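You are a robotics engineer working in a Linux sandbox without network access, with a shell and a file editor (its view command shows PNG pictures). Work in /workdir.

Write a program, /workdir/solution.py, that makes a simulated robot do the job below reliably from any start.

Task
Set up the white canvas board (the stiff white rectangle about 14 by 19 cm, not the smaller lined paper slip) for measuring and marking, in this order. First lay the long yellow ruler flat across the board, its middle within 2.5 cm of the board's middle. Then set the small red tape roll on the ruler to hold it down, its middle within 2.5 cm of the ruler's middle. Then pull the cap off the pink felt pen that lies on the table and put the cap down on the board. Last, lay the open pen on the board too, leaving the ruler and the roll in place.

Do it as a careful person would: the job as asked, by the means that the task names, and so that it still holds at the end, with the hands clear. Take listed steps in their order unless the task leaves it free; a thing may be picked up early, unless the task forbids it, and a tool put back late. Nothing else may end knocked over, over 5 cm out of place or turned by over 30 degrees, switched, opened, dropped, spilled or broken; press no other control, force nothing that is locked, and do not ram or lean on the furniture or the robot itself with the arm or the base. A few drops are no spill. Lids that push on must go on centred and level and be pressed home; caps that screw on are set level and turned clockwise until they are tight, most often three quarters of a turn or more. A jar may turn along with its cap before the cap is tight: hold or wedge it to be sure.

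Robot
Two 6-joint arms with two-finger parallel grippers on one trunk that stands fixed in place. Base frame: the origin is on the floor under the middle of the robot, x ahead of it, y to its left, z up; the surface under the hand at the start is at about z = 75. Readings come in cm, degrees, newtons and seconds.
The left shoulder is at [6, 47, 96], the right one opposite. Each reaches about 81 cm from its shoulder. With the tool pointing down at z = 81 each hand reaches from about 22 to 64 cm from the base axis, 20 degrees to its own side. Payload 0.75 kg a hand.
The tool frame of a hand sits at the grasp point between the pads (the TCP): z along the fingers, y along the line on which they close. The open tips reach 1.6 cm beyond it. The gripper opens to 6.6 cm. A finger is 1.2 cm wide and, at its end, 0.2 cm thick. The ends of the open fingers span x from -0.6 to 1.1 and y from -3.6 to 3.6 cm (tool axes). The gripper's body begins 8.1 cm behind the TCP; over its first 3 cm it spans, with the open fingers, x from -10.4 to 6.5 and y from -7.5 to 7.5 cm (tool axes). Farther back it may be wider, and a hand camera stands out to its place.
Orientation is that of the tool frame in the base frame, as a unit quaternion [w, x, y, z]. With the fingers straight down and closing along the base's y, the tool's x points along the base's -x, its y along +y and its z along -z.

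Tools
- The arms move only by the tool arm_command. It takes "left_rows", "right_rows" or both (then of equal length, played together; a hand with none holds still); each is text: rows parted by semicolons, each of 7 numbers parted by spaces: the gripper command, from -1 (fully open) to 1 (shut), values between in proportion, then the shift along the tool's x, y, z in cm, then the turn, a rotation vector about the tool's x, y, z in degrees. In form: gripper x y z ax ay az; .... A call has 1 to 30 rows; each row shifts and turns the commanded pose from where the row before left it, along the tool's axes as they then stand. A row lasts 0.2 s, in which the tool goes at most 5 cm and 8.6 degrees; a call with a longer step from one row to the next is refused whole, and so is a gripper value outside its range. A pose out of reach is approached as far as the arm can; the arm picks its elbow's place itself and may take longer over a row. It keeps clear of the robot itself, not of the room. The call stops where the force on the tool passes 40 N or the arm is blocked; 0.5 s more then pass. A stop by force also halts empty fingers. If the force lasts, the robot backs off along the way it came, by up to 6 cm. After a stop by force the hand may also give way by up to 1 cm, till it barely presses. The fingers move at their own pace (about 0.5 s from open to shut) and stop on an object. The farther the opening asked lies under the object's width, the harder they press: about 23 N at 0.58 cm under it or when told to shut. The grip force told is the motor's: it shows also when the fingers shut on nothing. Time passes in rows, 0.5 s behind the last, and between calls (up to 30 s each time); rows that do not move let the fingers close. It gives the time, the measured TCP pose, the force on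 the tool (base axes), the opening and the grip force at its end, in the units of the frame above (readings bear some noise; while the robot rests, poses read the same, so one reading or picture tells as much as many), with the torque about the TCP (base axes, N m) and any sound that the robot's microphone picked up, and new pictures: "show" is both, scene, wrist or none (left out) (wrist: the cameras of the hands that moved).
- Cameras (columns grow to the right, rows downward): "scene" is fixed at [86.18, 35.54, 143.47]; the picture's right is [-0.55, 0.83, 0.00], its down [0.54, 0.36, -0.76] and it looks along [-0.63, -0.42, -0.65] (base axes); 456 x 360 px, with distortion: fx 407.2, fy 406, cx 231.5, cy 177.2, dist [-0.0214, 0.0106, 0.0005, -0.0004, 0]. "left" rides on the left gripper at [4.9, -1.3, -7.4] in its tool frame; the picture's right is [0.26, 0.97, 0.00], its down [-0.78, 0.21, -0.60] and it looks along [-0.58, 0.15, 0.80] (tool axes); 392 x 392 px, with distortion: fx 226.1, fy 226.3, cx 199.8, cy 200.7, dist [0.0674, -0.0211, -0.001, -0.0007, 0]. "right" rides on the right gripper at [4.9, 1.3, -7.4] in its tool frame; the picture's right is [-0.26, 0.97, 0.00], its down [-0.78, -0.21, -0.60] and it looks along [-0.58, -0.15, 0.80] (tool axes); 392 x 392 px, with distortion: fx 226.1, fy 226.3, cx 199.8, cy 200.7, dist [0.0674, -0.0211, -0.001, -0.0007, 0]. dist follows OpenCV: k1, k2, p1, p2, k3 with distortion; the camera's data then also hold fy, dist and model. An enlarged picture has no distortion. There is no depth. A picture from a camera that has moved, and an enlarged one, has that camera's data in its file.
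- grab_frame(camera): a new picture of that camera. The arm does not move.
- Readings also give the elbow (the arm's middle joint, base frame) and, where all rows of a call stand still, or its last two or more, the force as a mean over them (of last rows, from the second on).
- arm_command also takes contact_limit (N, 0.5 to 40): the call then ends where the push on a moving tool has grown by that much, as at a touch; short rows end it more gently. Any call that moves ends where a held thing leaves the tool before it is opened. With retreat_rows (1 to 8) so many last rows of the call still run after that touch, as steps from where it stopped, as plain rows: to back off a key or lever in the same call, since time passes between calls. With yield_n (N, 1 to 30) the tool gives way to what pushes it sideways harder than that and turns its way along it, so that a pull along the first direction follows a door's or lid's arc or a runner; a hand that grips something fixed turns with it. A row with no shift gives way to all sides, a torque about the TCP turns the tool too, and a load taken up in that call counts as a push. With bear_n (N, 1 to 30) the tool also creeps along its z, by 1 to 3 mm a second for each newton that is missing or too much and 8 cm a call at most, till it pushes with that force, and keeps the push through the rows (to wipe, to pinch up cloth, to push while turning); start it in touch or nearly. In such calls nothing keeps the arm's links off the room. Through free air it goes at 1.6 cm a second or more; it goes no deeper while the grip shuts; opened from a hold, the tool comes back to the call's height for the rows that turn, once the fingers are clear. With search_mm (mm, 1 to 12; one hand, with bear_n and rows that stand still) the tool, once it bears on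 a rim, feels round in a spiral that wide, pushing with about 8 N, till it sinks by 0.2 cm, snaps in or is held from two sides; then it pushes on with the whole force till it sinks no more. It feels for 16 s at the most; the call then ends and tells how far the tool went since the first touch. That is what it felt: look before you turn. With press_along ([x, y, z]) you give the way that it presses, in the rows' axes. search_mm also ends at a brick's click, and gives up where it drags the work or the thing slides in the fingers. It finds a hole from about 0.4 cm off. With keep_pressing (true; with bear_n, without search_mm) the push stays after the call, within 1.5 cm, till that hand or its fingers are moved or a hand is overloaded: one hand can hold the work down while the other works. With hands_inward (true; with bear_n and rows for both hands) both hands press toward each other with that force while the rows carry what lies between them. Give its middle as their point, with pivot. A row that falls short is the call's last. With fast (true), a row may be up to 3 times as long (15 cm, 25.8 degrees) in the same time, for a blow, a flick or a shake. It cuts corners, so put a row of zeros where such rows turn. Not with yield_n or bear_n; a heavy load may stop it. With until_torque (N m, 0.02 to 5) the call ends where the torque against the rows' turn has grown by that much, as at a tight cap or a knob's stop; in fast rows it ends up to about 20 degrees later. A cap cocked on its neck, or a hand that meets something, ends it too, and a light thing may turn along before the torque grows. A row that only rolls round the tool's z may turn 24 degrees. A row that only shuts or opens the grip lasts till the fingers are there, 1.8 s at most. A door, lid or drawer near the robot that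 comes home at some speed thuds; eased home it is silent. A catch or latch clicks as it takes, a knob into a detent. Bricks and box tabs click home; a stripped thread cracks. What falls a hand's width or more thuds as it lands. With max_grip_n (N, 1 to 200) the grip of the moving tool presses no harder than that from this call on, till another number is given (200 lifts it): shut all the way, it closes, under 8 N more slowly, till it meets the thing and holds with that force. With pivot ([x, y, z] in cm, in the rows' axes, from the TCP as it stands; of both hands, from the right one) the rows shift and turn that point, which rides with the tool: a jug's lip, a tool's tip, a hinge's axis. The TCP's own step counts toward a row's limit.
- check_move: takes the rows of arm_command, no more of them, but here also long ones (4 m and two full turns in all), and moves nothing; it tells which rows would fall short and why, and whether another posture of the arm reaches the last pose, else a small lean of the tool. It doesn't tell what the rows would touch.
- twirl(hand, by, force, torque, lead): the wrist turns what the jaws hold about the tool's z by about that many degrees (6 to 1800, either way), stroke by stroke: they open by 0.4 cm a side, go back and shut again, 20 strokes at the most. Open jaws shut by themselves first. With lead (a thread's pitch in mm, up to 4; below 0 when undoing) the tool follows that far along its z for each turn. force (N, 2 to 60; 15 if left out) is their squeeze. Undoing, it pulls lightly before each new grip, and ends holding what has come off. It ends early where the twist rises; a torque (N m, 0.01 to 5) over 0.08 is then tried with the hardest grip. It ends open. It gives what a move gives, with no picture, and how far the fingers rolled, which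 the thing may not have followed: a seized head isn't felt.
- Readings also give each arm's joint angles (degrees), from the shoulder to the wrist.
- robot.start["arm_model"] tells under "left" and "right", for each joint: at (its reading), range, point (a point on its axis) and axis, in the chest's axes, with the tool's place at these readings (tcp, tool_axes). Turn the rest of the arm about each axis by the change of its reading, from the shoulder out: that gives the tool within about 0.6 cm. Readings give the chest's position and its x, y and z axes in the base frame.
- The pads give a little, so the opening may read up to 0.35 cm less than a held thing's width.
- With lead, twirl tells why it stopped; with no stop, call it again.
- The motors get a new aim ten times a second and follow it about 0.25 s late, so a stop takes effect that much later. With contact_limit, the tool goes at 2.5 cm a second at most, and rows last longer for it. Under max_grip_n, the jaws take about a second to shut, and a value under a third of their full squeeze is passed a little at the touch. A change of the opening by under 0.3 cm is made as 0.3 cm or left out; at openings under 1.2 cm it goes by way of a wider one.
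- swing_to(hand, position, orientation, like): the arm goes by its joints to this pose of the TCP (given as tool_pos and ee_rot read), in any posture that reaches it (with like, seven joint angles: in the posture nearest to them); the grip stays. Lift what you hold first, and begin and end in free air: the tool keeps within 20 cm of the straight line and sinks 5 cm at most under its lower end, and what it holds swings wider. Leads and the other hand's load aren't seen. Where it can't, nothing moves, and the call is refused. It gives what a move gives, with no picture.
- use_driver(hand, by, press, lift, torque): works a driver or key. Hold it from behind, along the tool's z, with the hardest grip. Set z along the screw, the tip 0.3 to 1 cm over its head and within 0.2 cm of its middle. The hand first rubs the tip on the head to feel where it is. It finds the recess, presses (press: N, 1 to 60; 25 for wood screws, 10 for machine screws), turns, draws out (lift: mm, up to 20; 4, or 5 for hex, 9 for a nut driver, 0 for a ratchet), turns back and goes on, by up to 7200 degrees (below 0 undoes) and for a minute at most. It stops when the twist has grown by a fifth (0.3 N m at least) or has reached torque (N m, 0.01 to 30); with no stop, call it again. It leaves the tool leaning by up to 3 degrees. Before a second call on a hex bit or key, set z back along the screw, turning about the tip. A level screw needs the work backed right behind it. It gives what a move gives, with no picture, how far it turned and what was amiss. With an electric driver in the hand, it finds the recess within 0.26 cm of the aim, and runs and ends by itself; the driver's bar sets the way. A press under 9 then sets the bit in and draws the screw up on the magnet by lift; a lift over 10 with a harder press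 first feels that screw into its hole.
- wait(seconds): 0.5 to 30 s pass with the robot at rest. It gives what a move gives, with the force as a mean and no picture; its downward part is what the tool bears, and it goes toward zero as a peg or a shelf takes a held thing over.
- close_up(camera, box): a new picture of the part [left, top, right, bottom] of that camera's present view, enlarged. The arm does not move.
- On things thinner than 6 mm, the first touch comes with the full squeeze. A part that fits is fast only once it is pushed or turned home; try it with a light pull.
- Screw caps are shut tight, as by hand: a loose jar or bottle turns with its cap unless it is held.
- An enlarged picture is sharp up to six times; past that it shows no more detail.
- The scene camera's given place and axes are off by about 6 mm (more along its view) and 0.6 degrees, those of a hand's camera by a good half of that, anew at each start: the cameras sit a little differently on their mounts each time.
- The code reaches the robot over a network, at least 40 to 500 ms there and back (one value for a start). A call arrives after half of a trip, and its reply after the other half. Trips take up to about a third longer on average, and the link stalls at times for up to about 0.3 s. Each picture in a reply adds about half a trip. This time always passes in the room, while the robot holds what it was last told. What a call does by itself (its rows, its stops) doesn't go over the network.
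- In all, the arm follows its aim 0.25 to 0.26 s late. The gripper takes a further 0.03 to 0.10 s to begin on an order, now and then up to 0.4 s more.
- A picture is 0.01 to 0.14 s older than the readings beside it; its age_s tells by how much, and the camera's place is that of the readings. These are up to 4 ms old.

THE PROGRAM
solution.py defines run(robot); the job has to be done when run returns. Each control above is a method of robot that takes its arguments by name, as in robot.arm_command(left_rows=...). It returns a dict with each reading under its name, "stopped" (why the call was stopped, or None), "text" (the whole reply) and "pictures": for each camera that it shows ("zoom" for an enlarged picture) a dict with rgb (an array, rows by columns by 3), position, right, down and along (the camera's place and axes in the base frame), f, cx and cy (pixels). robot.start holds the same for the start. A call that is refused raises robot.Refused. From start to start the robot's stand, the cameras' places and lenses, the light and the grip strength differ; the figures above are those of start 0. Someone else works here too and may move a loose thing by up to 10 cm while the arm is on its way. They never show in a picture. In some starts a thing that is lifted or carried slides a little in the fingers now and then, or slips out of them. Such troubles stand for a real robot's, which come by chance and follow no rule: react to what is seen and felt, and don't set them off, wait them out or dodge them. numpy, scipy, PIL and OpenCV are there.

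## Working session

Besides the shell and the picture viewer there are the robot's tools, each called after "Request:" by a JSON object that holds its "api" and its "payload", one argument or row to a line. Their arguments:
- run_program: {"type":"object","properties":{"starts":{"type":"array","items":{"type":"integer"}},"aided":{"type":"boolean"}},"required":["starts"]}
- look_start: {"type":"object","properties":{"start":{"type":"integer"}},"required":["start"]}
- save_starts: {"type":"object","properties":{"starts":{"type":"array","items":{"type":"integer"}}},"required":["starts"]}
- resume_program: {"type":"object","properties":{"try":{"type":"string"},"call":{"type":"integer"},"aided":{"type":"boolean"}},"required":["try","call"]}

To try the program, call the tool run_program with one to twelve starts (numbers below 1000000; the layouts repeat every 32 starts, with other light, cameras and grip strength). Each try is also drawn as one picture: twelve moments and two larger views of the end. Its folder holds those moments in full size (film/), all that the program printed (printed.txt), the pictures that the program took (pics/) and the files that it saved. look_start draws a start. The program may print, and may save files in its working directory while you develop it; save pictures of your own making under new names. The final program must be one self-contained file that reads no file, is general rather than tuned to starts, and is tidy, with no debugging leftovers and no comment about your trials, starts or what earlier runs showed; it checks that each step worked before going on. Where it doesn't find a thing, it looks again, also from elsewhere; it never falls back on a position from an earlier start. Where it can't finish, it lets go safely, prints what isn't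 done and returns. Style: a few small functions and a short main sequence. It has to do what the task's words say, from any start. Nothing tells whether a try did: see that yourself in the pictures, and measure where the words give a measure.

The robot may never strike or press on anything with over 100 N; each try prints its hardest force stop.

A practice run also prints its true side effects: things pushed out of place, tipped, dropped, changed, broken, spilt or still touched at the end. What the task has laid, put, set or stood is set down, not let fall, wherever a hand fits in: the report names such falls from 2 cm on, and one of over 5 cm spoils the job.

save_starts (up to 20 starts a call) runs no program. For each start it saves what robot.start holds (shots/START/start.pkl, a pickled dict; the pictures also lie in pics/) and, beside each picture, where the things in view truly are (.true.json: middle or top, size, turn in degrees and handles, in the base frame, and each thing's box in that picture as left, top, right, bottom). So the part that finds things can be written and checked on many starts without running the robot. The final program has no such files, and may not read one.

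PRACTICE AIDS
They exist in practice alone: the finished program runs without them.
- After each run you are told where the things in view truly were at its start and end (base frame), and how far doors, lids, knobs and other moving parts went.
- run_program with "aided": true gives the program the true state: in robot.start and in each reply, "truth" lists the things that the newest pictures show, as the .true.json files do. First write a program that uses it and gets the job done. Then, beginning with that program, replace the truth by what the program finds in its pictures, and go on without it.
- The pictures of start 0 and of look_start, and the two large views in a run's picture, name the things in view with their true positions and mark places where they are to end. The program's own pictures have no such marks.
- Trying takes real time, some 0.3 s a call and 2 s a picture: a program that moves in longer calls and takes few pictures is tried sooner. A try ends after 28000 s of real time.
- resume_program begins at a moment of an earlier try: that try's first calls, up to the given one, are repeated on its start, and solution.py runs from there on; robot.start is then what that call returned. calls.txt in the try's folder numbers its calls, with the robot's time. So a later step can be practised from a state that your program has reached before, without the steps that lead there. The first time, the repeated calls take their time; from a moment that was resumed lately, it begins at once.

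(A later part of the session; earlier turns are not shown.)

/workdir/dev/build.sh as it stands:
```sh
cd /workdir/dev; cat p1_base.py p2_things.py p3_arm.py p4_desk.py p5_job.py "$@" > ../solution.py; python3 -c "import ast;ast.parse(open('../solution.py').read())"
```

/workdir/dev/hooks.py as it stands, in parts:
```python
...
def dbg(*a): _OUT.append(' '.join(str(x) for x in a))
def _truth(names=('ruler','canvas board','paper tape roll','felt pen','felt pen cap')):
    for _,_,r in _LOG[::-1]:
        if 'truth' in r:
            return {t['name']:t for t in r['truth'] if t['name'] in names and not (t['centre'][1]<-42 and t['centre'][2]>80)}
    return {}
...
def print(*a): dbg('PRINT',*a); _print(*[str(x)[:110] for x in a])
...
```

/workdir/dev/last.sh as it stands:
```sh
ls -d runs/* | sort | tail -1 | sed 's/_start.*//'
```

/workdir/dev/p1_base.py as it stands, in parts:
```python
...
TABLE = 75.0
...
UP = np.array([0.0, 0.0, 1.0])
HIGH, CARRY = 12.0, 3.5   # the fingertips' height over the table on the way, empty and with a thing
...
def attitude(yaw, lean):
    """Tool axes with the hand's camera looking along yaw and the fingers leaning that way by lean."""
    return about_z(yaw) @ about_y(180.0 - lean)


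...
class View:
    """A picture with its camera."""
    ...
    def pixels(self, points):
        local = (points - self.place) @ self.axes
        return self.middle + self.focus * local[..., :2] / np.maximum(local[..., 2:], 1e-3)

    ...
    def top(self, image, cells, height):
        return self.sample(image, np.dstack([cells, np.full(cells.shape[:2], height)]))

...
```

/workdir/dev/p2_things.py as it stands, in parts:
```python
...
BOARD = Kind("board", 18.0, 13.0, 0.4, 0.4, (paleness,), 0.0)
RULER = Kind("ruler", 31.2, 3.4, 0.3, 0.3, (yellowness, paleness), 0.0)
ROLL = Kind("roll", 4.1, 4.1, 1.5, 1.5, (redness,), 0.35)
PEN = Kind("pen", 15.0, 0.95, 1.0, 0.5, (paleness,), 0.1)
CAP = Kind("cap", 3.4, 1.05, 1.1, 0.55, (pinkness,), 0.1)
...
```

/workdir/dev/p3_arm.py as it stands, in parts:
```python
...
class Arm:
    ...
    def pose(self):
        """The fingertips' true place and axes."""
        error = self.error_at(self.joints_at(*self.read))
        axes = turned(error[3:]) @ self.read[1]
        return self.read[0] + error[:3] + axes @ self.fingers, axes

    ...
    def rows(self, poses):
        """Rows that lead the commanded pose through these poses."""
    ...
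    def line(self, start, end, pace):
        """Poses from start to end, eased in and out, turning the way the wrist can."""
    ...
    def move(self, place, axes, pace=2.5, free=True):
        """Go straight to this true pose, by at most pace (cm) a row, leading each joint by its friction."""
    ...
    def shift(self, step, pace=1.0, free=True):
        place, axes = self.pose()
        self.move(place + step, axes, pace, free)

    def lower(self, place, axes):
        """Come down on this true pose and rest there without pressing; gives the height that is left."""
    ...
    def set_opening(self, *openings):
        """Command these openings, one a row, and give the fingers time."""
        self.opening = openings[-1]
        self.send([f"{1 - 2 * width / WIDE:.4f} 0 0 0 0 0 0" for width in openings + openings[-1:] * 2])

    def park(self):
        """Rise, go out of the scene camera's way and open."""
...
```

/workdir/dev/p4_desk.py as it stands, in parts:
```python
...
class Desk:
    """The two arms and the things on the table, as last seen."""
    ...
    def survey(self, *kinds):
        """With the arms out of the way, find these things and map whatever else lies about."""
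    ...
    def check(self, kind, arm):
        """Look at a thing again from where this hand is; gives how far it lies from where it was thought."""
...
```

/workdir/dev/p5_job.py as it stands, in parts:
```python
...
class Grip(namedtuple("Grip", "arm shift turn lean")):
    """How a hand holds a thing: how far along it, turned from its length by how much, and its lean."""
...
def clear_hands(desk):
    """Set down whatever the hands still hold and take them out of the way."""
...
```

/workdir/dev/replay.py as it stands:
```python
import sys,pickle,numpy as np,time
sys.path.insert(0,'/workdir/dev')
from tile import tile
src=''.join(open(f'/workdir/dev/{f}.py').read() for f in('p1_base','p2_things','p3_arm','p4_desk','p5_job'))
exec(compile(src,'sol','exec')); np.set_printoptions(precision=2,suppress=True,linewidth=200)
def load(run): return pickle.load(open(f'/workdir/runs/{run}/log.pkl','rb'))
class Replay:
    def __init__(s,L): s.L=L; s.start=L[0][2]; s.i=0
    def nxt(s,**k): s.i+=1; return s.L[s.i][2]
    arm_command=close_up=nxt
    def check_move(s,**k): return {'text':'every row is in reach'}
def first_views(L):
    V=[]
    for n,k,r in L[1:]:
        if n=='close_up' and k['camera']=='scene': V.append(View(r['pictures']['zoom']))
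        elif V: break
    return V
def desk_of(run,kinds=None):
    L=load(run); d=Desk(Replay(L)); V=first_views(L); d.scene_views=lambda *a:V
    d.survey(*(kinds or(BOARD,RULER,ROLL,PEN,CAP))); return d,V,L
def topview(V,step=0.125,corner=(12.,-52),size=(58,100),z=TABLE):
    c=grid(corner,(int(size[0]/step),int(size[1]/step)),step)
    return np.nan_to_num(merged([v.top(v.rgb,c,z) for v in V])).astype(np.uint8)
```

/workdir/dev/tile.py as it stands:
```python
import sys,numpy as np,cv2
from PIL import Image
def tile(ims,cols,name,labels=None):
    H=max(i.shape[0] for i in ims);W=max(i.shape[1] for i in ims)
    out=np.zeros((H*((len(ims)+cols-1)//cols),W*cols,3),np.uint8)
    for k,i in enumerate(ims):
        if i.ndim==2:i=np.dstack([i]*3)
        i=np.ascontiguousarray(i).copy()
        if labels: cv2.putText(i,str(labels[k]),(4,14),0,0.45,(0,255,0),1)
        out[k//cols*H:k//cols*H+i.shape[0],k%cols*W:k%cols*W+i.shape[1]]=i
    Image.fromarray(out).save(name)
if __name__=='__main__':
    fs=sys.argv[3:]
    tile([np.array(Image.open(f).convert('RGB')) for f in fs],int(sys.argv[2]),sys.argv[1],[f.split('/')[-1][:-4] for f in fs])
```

View /workdir/dev/t.png

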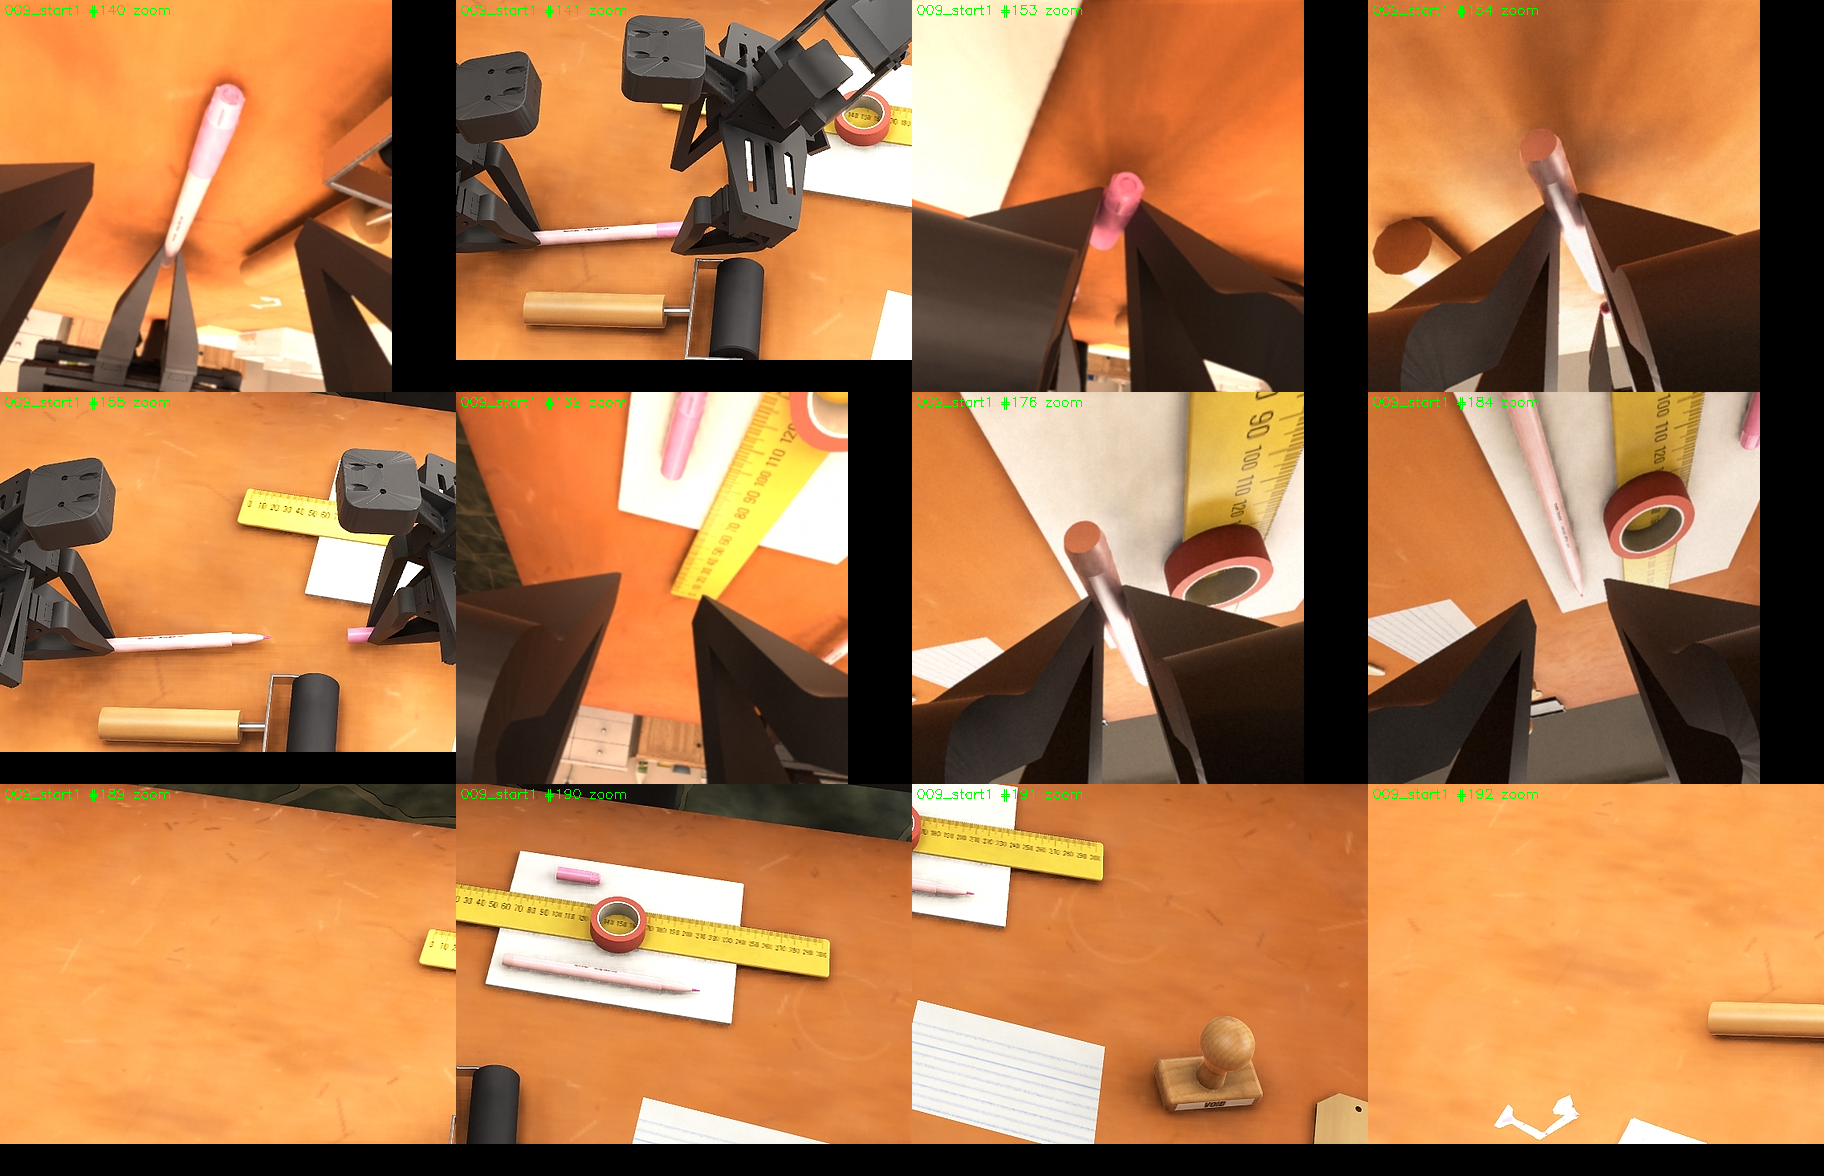

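```bash
cd /workdir/dev; cat > x2.py <<'E'
def run(robot):
    d=Desk(robot); a=d.right
    for arm in d.arms: arm.park()
    a.move(np.array([30,-25,85.]),attitude(90,0))
    for yaw,lean in((90,0),(90,20),(90,35),(90,-20),(-90,0),(-90,25),(180,20),(0,-20),(0,-35)):
      for y in (-22,):
        for z in (75.3,78.5,82.5,87):
            out=[]
            for x in (24,22,20,18,16):
                p=(np.array([x,y,z]),attitude(yaw,lean)); mid=(np.array([30,y,z]),p[1])
                route=a.line(a.read,mid,15)+a.line(mid,p,8)
                t=robot._r.check_move(right_rows='; '.join(a.rows(route)))['text']
                out.append('ok' if 'every row is in reach' in t else t[t.index('('):][:70].replace('\n',' '))
                if out[-1]!='ok': break
            dbg(yaw,lean,y,z,out)
E
sh build.sh x2.py hooks.py
```

```text
(no output)
```

Request:
{"api": "run_program", "payload": {
  "starts": [2]
}}

```text
start 2: the program ran to its end; ended at 52 s after 129 calls; force stops 0; side effects: none; picture: runs/010_start2/film.png
truly, at the start (base frame, cm): ruler middle [24.0, -25.0, 75.1], turned 90.0 degrees; canvas board middle [30.0, 6.0, 75.2], turned 90.0 degrees; paper tape roll middle [30.0, 25.0, 75.7], turned 90.0 degrees; felt pen middle [42.3, -25.0, 75.5], turned 90.0 degrees; lined note slip middle [47.5, 15.5, 75.0], its own corners [[50.7, 8.8, 75.0], [51.8, 21.5, 75.0], [44.3, 22.2, 75.0], [43.2, 9.5, 75.0]], 100% lying open; ballpoint pen cap middle [55.6, -43.7, 87.6], turned 127.0 degrees; felt pen cap middle [48.5, -25.0, 75.5], turned 90.0 degrees; roller drum middle [47.5, 0.0, 76.6], turned to 0.6 degrees (shut 0.0, open 360.0); rubber stamp middle [46.0, 28.5, 78.9], turned 105.0 degrees; lamp cut-out middle [57.6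, -22.6, 75.0], its own corners [[58.6, -25.3, 75.0], [58.9, -22.1, 75.0], [55.8, -21.4, 75.0], [57.1, -25.0, 75.0]], 100% lying open; paper burnisher middle [56.5, 10.0, 75.3], turned 102.0 degrees; highlighter cap middle [58.6, -46.5, 84.8], turned -121.0 degrees; paint marker cap middle [58.6, -48.5, 86.4], turned 124.0 degrees; pen cup middle [57.2, -47.4, 79.6], turned 90.0 degrees; rubber roller middle [48.4, -6.6, 76.2], turned 98.0 degrees; envelope cut-out middle [58.5, -14.6, 75.0], its own corners [[59.8, -17.3, 75.0], [60.5, -12.2, 75.1], [57.2, -11.7, 75.1], [56.5, -16.9, 75.0]], 100% lying open
truly, at the end (base frame, cm): ruler middle [24.0, -25.0, 75.1], turned 90.0 degrees; canvas board middle [30.0, 6.0, 75.2], turned 90.0 degrees; paper tape roll middle [30.0, 25.0, 75.7], turned 90.0 degrees; felt pen middle [42.3, -25.0, 75.5], turned 90.0 degrees; felt pen cap middle [48.5, -25.0, 75.5], turned 90.0 degrees; rubber roller middle [48.4, -6.6, 76.2], turned 98.0 degrees; lamp cut-out middle [57.6, -22.6, 75.0], its own corners [[58.6, -25.3, 75.0], [58.9, -22.1, 75.0], [55.8, -21.4, 75.0], [57.1, -25.0, 75.0]], 100% lying open; roller drum middle [47.5, 0.0, 76.6], turned to 0.6 degrees (shut 0.0, open 360.0); envelope cut-out middle [58.5, -14.6, 75.0], its own corners [[59.8, -17.3, 75.0], [60.5, -12.2, 75.1], [57.2, -11.7, 75.1], [56.5, -16.9, 75.0]], 100% lying open; camera cut-out middle [58.4, -3.5, 75.0], its own corners [[59.2, -5.7, 75.0], [60.1, -2.0, 75.1], [57.9, -1.4, 75.1], [57.0, -5.1, 75.0]], 100% lying open; ink pad lid middle [47.8, 47.8, 75.2], turned to 180.0 degrees (shut 0.0, open 180.0); rubber stamp middle [46.0, 28.5, 78.9], turned 105.0 degrees; paper burnisher middle [56.5, 10.0, 75.3], turned 102.0 degrees
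truly, parts that move: roller drum turns from 0 (shut) to 360 (open) degrees: 0.6 at the start, 0.6 to 0.6 on the way, 0.6 at the end; binder clip jaw turns from 0 (shut) to 35 (open) degrees: -0 at the start, -0 to -0 on the way, -0 at the end; binder clip jaw turns from 0 (shut) to 35 (open) degrees: -0 at the start, -0 to -0 on the way, -0 at the end; binder clip jaw turns from 0 (shut) to 35 (open) degrees: -0 at the start, -0 to -0 on the way, -0 at the end; ink pad lid turns from 0 (shut) to 180 (open) degrees: 180 at the start, 180 to 180 on the way, 180 at the end
```

```bash
cd /workdir; cut -c1-170 $(sh dev/last.sh)_start2/out.txt
```

```text
#1 l move [ 33.   46.1 114. ] err [-0.11  0.28 -0.08] [-1.1  0.2 -0. ] F [ 2. -2. -8.] w 6.61 
#2 r move [ 33.  -46.1 114. ] err [-0.13 -0.16 -0.03] [ 0.5  0.  -0.2] F [ 2.  1. -8.] w 6.61 
#3 r move [ 30. -25.  85.] err [ 0.07  0.07 -0.03] [-0.3 -0.6  0.3] F [-8. -9.  2.] w 6.61 
90 0 -22 75.3 ['ok', "(row 6: the arm would meet the robot's body; short by 1.5 cm and 0.0 d"]
90 0 -22 78.5 ['ok', "(row 5: the arm would meet the robot's body; short by 1.0 cm and 0.0 d"]
90 0 -22 82.5 ['ok', 'ok', "(row 5: the arm would meet the robot's body; short by 1.1 cm and 0.0 d"]
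90 0 -22 87 ['ok', 'ok', 'ok', 'ok', 'ok']
90 20 -22 75.3 ["(row 6: the arm would meet the robot's body; short by 0.8 cm and 0.0 d"]
90 20 -22 78.5 ['ok', "(row 5: the arm would meet the robot's body; short by 1.3 cm and 0.0 d"]
90 20 -22 82.5 ['ok', 'ok', "(row 5: the arm would meet the robot's body; short by 1.4 cm and 0.0 d"]
90 20 -22 87 ['ok', 'ok', 'ok', 'ok', 'ok']
90 35 -22 75.3 ["(row 6: the arm would meet the robot's body; short by 0.9 cm and 0.0 d"]
90 35 -22 78.5 ['ok', "(row 6: the arm would meet the robot's body; short by 1.5 cm and 0.0 d"]
90 35 -22 82.5 ['ok', 'ok', "(row 6: the arm would meet the robot's body; short by 1.6 cm and 0.0 d"]
90 35 -22 87 ['ok', 'ok', 'ok', 'ok', 'ok']
90 -20 -22 75.3 ["(row 6: the arm would meet the robot's body; short by 0.9 cm and 0.0 d"]
90 -20 -22 78.5 ['ok', "(row 5: the arm would meet the robot's body; short by 1.3 cm and 0.0 d"]
90 -20 -22 82.5 ['ok', 'ok', "(row 5: the arm would meet the robot's body; short by 1.3 cm and 0.0 d"]
90 -20 -22 87 ['ok', 'ok', 'ok', 'ok', 'ok']
-90 0 -22 75.3 ['ok', "(row 12: the arm would meet the robot's body; short by 1.5 cm and 0.0 "]
-90 0 -22 78.5 ['ok', "(row 12: the arm would meet the robot's body; short by 0.9 cm and 0.0 "]
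-90 0 -22 82.5 ['ok', 'ok', "(row 12: the arm would meet the robot's body; short by 1.2 cm and 0.0 "]
-90 0 -22 87 ['ok', 'ok', 'ok', 'ok', 'ok']
-90 25 -22 75.3 ["(row 13: the arm would meet the robot's body; short by 0.9 cm and 0.0 "]
-90 25 -22 78.5 ['ok', "(row 13: the arm would meet the robot's body; short by 1.4 cm and 0.0 "]
-90 25 -22 82.5 ['ok', 'ok', "(row 13: the arm would meet the robot's body; short by 1.4 cm and 0.0 "]
-90 25 -22 87 ['ok', 'ok', 'ok', 'ok', 'ok']
180 20 -22 75.3 ['ok', 'ok', 'ok', 'ok', "(row 10: the arm would meet the robot's body; short by 1.7 cm and 0.0 "]
180 20 -22 78.5 ['ok', 'ok', 'ok', 'ok', "(row 10: the arm would meet the robot's body; short by 1.7 cm and 0.0 "]
180 20 -22 82.5 ['ok', 'ok', 'ok', 'ok', "(row 10: the arm would meet the robot's body; short by 1.8 cm and 0.0 "]
180 20 -22 87 ['ok', 'ok', 'ok', 'ok', 'ok']
0 -20 -22 75.3 ['ok', 'ok', 'ok', 'ok', "(row 10: the arm would meet the robot's body; short by 2.1 cm and 0.0 "]
0 -20 -22 78.5 ['ok', 'ok', 'ok', "(row 10: the arm would meet the robot's body; short by 0.3 cm and 0.0 "]
0 -20 -22 82.5 ['ok', 'ok', 'ok', "(row 10: the arm would meet the robot's body; short by 0.4 cm and 0.0 "]
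0 -20 -22 87 ['ok', 'ok', 'ok', 'ok', 'ok']
0 -35 -22 75.3 ['ok', 'ok', 'ok', 'ok', "(row 11: the arm would meet the robot's body; short by 1.8 cm and 0.0 "]
0 -35 -22 78.5 ['ok', 'ok', 'ok', 'ok', "(row 11: the arm would meet the robot's body; short by 2.2 cm and 0.0 "]
0 -35 -22 82.5 ['ok', 'ok', 'ok', 'ok', "(row 10: the arm would meet the robot's body; short by 0.3 cm and 0.0 "]
0 -35 -22 87 ['ok', 'ok', 'ok', 'ok', 'ok']
cpu 1
```

```bash
cd /workdir/dev; cat > t_plat.py <<'E'
from replay import *
ims=[]
for n in (0,1,2,4,7,10):
    st=pickle.load(open(f'/workdir/shots/{n}/start.pkl','rb')); v=View(st['pictures']['scene']); im=cv2.resize(np.clip(255*(v.rgb/255)**0.7,0,255).astype(np.uint8),None,fx=1.3,fy=1.3)
    for x,z,c in((14,89.3,(0,255,0)),(14,85.3,(255,0,0)),(10,89.3,(0,200,255))):
        for y in range(-50,51,4):
            uv=(v.pixels(np.array([x,y,z],float))+0.5)*1.3; cv2.circle(im,tuple(uv.astype(int)),1,c,-1)
    ims.append(im); print(n,v.place)
tile(ims,3,'t.png')
E
python3 t_plat.py
cat > x2.py <<'E'
def run(robot):
    desk=Desk(robot); a=desk.right
    clear_hands(desk); desk.survey(BOARD,RULER,ROLL,PEN,CAP)
    r=desk.spots[RULER]; g=Grip(a,0,90 if r.yaw<0 else 270,-20)
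    a.move(*g.pose(r,HIGH))
    for lift in (7.5,3): a.move(*g.pose(desk.spots[RULER],lift),1.5); desk.check(RULER,a)
    a.set_opening(4.0); r=desk.spots[RULER]; top=r._replace(floor=TABLE+0.3)
    left=a.lower(*g.pose(top)); 
    a.move(*g.pose(top,left-0.5),0.5,False); dbg(_truth()['ruler'])
    for k in (1,2):
        a.move(*g.pose(top._replace(xy=r.xy+k*np.array([2.5,-1])),left-0.5),0.5,False)
    a.shift(1.5*UP,0.5,False); a.shift(6*UP); desk.check(RULER,a); a.park()
    a.move(np.array([30,-25,82.]),attitude(90,0)); a.move(np.array([18,-25,82.]),attitude(90,0),1.0,False); dbg(_LOG[-1][2]['text'][:500]); dbg({k:v for k,v in _LOG[-1][2].items() if k not in('text','pictures','truth')}.keys())
    a.move(np.array([30,-25,82.]),attitude(90,0),1.0,False); a.park()
E
sh build.sh x2.py hooks.py
```

```text
0 [ 86.18  35.54 143.47]
1 [ 89.07   9.61 149.35]
2 [ 87.02  17.44 143.8 ]
4 [ 86.45  19.11 148.62]
7 [ 31.57 -80.36 132.46]
10 [105.64 -75.83 152.13]
```

View /workdir/dev/t.png

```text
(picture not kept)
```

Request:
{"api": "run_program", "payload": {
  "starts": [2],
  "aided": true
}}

```text
start 2: the program ran to its end; ended at 76 s after 33 calls; force stops 0; side effects: none; picture: runs/011_start2/film.png
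truly, at the start (base frame, cm): ruler middle [24.0, -25.0, 75.1], turned 90.0 degrees; canvas board middle [30.0, 6.0, 75.2], turned 90.0 degrees; paper tape roll middle [30.0, 25.0, 75.7], turned 90.0 degrees; felt pen middle [42.3, -25.0, 75.5], turned 90.0 degrees; lined note slip middle [47.5, 15.5, 75.0], its own corners [[50.7, 8.8, 75.0], [51.8, 21.5, 75.0], [44.3, 22.2, 75.0], [43.2, 9.5, 75.0]], 100% lying open; ballpoint pen cap middle [55.6, -43.7, 87.6], turned 127.0 degrees; felt pen cap middle [48.5, -25.0, 75.5], turned 90.0 degrees; roller drum middle [47.5, 0.0, 76.6], turned to 0.6 degrees (shut 0.0, open 360.0); rubber stamp middle [46.0, 28.5, 78.9], turned 105.0 degrees; lamp cut-out middle [57.6, -22.6, 75.0], its own corners [[58.6, -25.3, 75.0], [58.9, -22.1, 75.0], [55.8, -21.4, 75.0], [57.1, -25.0, 75.0]], 100% lying open; paper burnisher middle [56.5, 10.0, 75.3], turned 102.0 degrees; highlighter cap middle [58.6, -46.5, 84.8], turned -121.0 degrees; paint marker cap middle [58.6, -48.5, 86.4], turned 124.0 degrees; pen cup middle [57.2, -47.4, 79.6], turned 90.0 degrees; rubber roller middle [48.4, -6.6, 76.2], turned 98.0 degrees; envelope cut-out middle [58.5, -14.6, 75.0], its own corners [[59.8, -17.3, 75.0], [60.5, -12.2, 75.1], [57.2, -11.7, 75.1], [56.5, -16.9, 75.0]], 100% lying open
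truly, at the end (base frame, cm): ruler middle [28.9, -26.6, 75.1], turned 90.0 degrees; canvas board middle [30.0, 6.0, 75.2], turned 90.0 degrees; paper tape roll middle [30.0, 25.0, 75.7], turned 90.0 degrees; felt pen middle [42.3, -25.0, 75.5], turned 90.0 degrees; felt pen cap middle [48.5, -25.0, 75.5], turned 90.0 degrees; rubber roller middle [48.4, -6.6, 76.2], turned 98.0 degrees; roller drum middle [47.5, 0.0, 76.6], turned to 0.6 degrees (shut 0.0, open 360.0); lamp cut-out middle [57.6, -22.6, 75.0], its own corners [[58.6, -25.3, 75.0], [58.9, -22.1, 75.0], [55.8, -21.4, 75.0], [57.1, -25.0, 75.0]], 100% lying open; envelope cut-out middle [58.5, -14.6, 75.0], its own corners [[59.8, -17.3, 75.0], [60.5, -12.2, 75.1], [57.2, -11.7, 75.1], [56.5, -16.9, 75.0]], 100% lying open; ink pad lid middle [47.8, 47.8, 75.2], turned to 180.0 degrees (shut 0.0, open 180.0); rubber stamp middle [46.0, 28.5, 78.9], turned 105.0 degrees
truly, parts that move: roller drum turns from 0 (shut) to 360 (open) degrees: 0.6 at the start, 0.6 to 0.6 on the way, 0.6 at the end; binder clip jaw turns from 0 (shut) to 35 (open) degrees: -0 at the start, -0 to -0 on the way, -0 at the end; binder clip jaw turns from 0 (shut) to 35 (open) degrees: -0 at the start, -0 to -0 on the way, -0 at the end; binder clip jaw turns from 0 (shut) to 35 (open) degrees: -0 at the start, -0 to -0 on the way, -0 at the end; ink pad lid turns from 0 (shut) to 180 (open) degrees: 180 at the start, 180 to 180 on the way, 180 at the end; binder clip jaw turns from 0 (shut) to 35 (open) degrees: -0 at the start, -0 to -0 on the way, -0 at the end
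f.robot.arm_command(**{f"{self.side}_rows": "; ".join(rows)})
  File "solution.py", line 932, in f
    r=getattr(s._r,n)(**k); _LOG.append((n,k,r))
    return self._answer()
           ~~~~~~~~~~~~^^
Refused: row 1 steps farther than a row can; nothing moved
```

```bash
cd /workdir; cut -c1-600 $(sh dev/last.sh)_start2/out.txt | tail -n +8
```

```text
#9 r move [ 24.7 -26.7  87.2] err [-0.05 -0.02 -0.14] [-0.4 -0.2  0.5] F [-4. -4.  4.] w 6.61 
#10 r move [ 24.7 -26.7  82.7] err [0.1  0.09 0.06] [-0.  -0.3  0. ] F [2. 2. 6.] w 6.61 
#11 r LOOK True like 0.51 chg [ 0.56 -1.77  0.27] [ 0.3 -0.2  5.3] fing [ 0.19 -0.27  0.26]
#12   see ruler [ 24.72 -26.39] yaw -89.6 floor 75.0 edge 1.00 sight 1.37
#13 r move [ 24.7 -26.4  78.2] err [-0.03 -0.14 -0.09] [-0.4  0.2  0.4] F [-3. -4.  7.] w 6.61 
#14 r LOOK True like 0.43 chg [-0.01 -0.07 -0.16] [-0.1 -0.2 -0. ] fing [ 0.19 -0.27  0.26]
#15   see ruler [ 24.77 -26.67] yaw -89.5 floor 75.0 edge 1.00 sight 1.16
#16 r open 4.0 w 4.0 grip 0.0 F [-2. -0.  4.] at [ 24.71 -26.45  77.93] ruler[24.0, -25.0, 75.1]y90t0
#17 r move [ 24.8 -26.7  76.3] err [0.03 0.12 0.02] [ 0.  -0.3 -0.1] F [0. 2. 6.] w 4.0 
#18 r move [ 24.8 -26.7  75.5] err [0.09 0.   0.13] [ 0.3 -0.  -0.5] F [0. 0. 8.] w 4.0 
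#20 r LOWERED [0.11 0.   0.11] Fz [6.2, 8.1, 15.7, 1.6]
#21 r move [ 24.8 -26.7  75.1] err [0.12 0.02 0.48] [ 0.3  0.1 -0.7] F [ -7. -10.  21.] w 4.03 
{'name': 'ruler', 'centre': [24.0, -25.0, 75.1], 'size': [31.2, 3.4, 0.3], 'yaw': 90.0, 'tilt': 0, 'foot_top_z': [75.0, 75.3]}
#22 r move [ 27.3 -27.7  75.1] err [-0.07  0.43  0.46] [ 0.3  0.2 -0.6] F [-8.  0. 16.] w 3.98 
#23 r move [ 29.8 -28.7  75.1] err [-0.09  0.49  0.47] [ 0.5  0.  -0.7] F [-12.  -1.  15.] w 3.95 
#24 r move [ 29.7 -28.2  77.1] err [ 0.13  0.07 -0.06] [ 0.4  0.2 -0.2] F [  2.   3. -10.] w 4.0 
#25 r move [ 29.8 -28.1  83. ] err [-0.05  0.07 -0.13] [ 0.1  0.6 -0.1] F [ -0.   0. -10.] w 4.0 
#26 r LOOK True like 0.49 chg [ 0.04 -0.16  0.05] [ 0.7 -0.3  0.3] fing [ 0.19 -0.27  0.26]
#27   see ruler [ 29.67 -28.06] yaw -89.7 floor 75.0 edge 1.00 sight 1.29
#28 r move [ 29.8 -28.2  87. ] err [-0.    0.01 -0.1 ] [-0.1 -0.1 -0.3] F [  1.  -1. -10.] w 4.0 
#29 r move [ 33.  -46.1 114. ] err [-0.2  -0.02 -0.1 ] [ 0.7 -0.3 -0.1] F [-3.  1. -8.] w 4.0 
#30 r open 6.6 w 6.61 grip 0.0 F [-3.  0. -8.] at [ 32.75 -46.14 113.98] 
#31 r move [ 30. -25.  82.] err [0.14 0.13 0.04] [-0.1 -0.5  0.4] F [-5. -5.  5.] w 6.61 
#32 r move [ 18. -25.  82.] err [4.81 0.06 0.05] [-0.4 -0.5  0.5] F [ 8. 10. -5.] w 6.61 
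time: 75.5
left_tool_pos: [32.65, 46.41, 116.11]
left_ee_rot: [0.008, 0.0, 1.0, -0.011]
left_ft_force: [1.8, 0.5, 0.2]
left_torque: [0.01, 0.01, 0.05]
left_grip_width: 6.61
left_gripper_force: 0.0
left_joint angles: [0.4, -15.2, 0.0, 86.5, 1.2, 107.8, 0.7]
left_elbow: [3.9, 47.02, 126.5]
right_tool_pos: [21.72, -23.64, 83.41]
right_ee_rot: [-0.001, -0.676, 0.737, 0.001]
right_ft_force: [8.5, 9.9, -4.6]
right_torque: [-0.31, 0.29, -0.02]
right_grip_width: 6.61
right_gripper_force: 0.2
right_joint
dict_keys(['stopped', 'time', 'left_tool_pos', 'left_ee_rot', 'left_ft_force', 'left_torque', 'left_grip_width', 'left_gripper_force', 'left_joint angles', 'left_elbow', 'right_tool_pos', 'right_ee_rot', 'right_ft_force', 'right_torque', 'right_grip_width', 'right_gripper_force', 'right_joint angles', 'right_elbow', 'right hand out of reach, approached as far as the arm can', "right joints allow a turn about the tool's z of", 'chest position', 'chest axes'])
#32 r move [ 30. -25.  82.] err [-7.19  0.06  0.05] [-0.4 -0.5  0.5] F [ 8. 10. -5.] w 6.61 
Traceback (most recent call last):
  File "solution.py", line 974, in run
    try: _run(_Spy(robot))
         ~~~~^^^^^^^^^^^^^
  File "solution.py", line 916, in run
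    a.move(np.array([30,-25,82.]),attitude(90,0),1.0,False); a.park()
    ~~~~~~^^^^^^^^^^^^^^^^^^^^^^^^^^^^^^^^^^^^^^^^^^^^^^^^^
  File "solution.py", line 943, in _m
    try: _move(s,p,R,pace,free)
         ~~~~~^^^^^^^^^^^^^^^^^
  File "solution.py", line 505, in move
    self.play(poses + poses[-1:])
    ~~~~~~~~~^^^^^^^^^^^^^^^^^^^^
  File "solution.py", line 482, in play
    self.send(self.rows(part))
    ~~~~~~~~~^^^^^^^^^^^^^^^^^
  File "solution.py", line 472, in send
    reply = self.robot.arm_command(**{f"{self.side}_rows": "; ".join(rows)})
  File "solution.py", line 932, in f
    r=getattr(s._r,n)(**k); _LOG.append((n,k,r))
Refused: row 1 steps farther than a row can; nothing moved

cpu 12
```

```bash
cd /workdir/dev; python3 - <<'E'
from replay import *
L=load('011_start2'); r=L[32][2]; print(r['text'][500:]); print(r['stopped'])
E
```

```text
 angles: [55.9, 3.9, 0.0, 133.7, 0.3, 42.6, -29.3]
right_elbow: [10.51, -40.39, 125.49]
right hand out of reach, approached as far as the arm can: row 12 (row 12: the arm would meet the robot's body; short by 0.6 cm and 0.0 degrees)
right joints allow a turn about the tool's z of: [200.0, -140.0]
chest position: [0.02, 0.01, 95.99]
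chest axes: [[1.0, 0.0, 0.0], [0.0, 1.0, 0.0], [0.0, 0.0, 1.0]]
None
```

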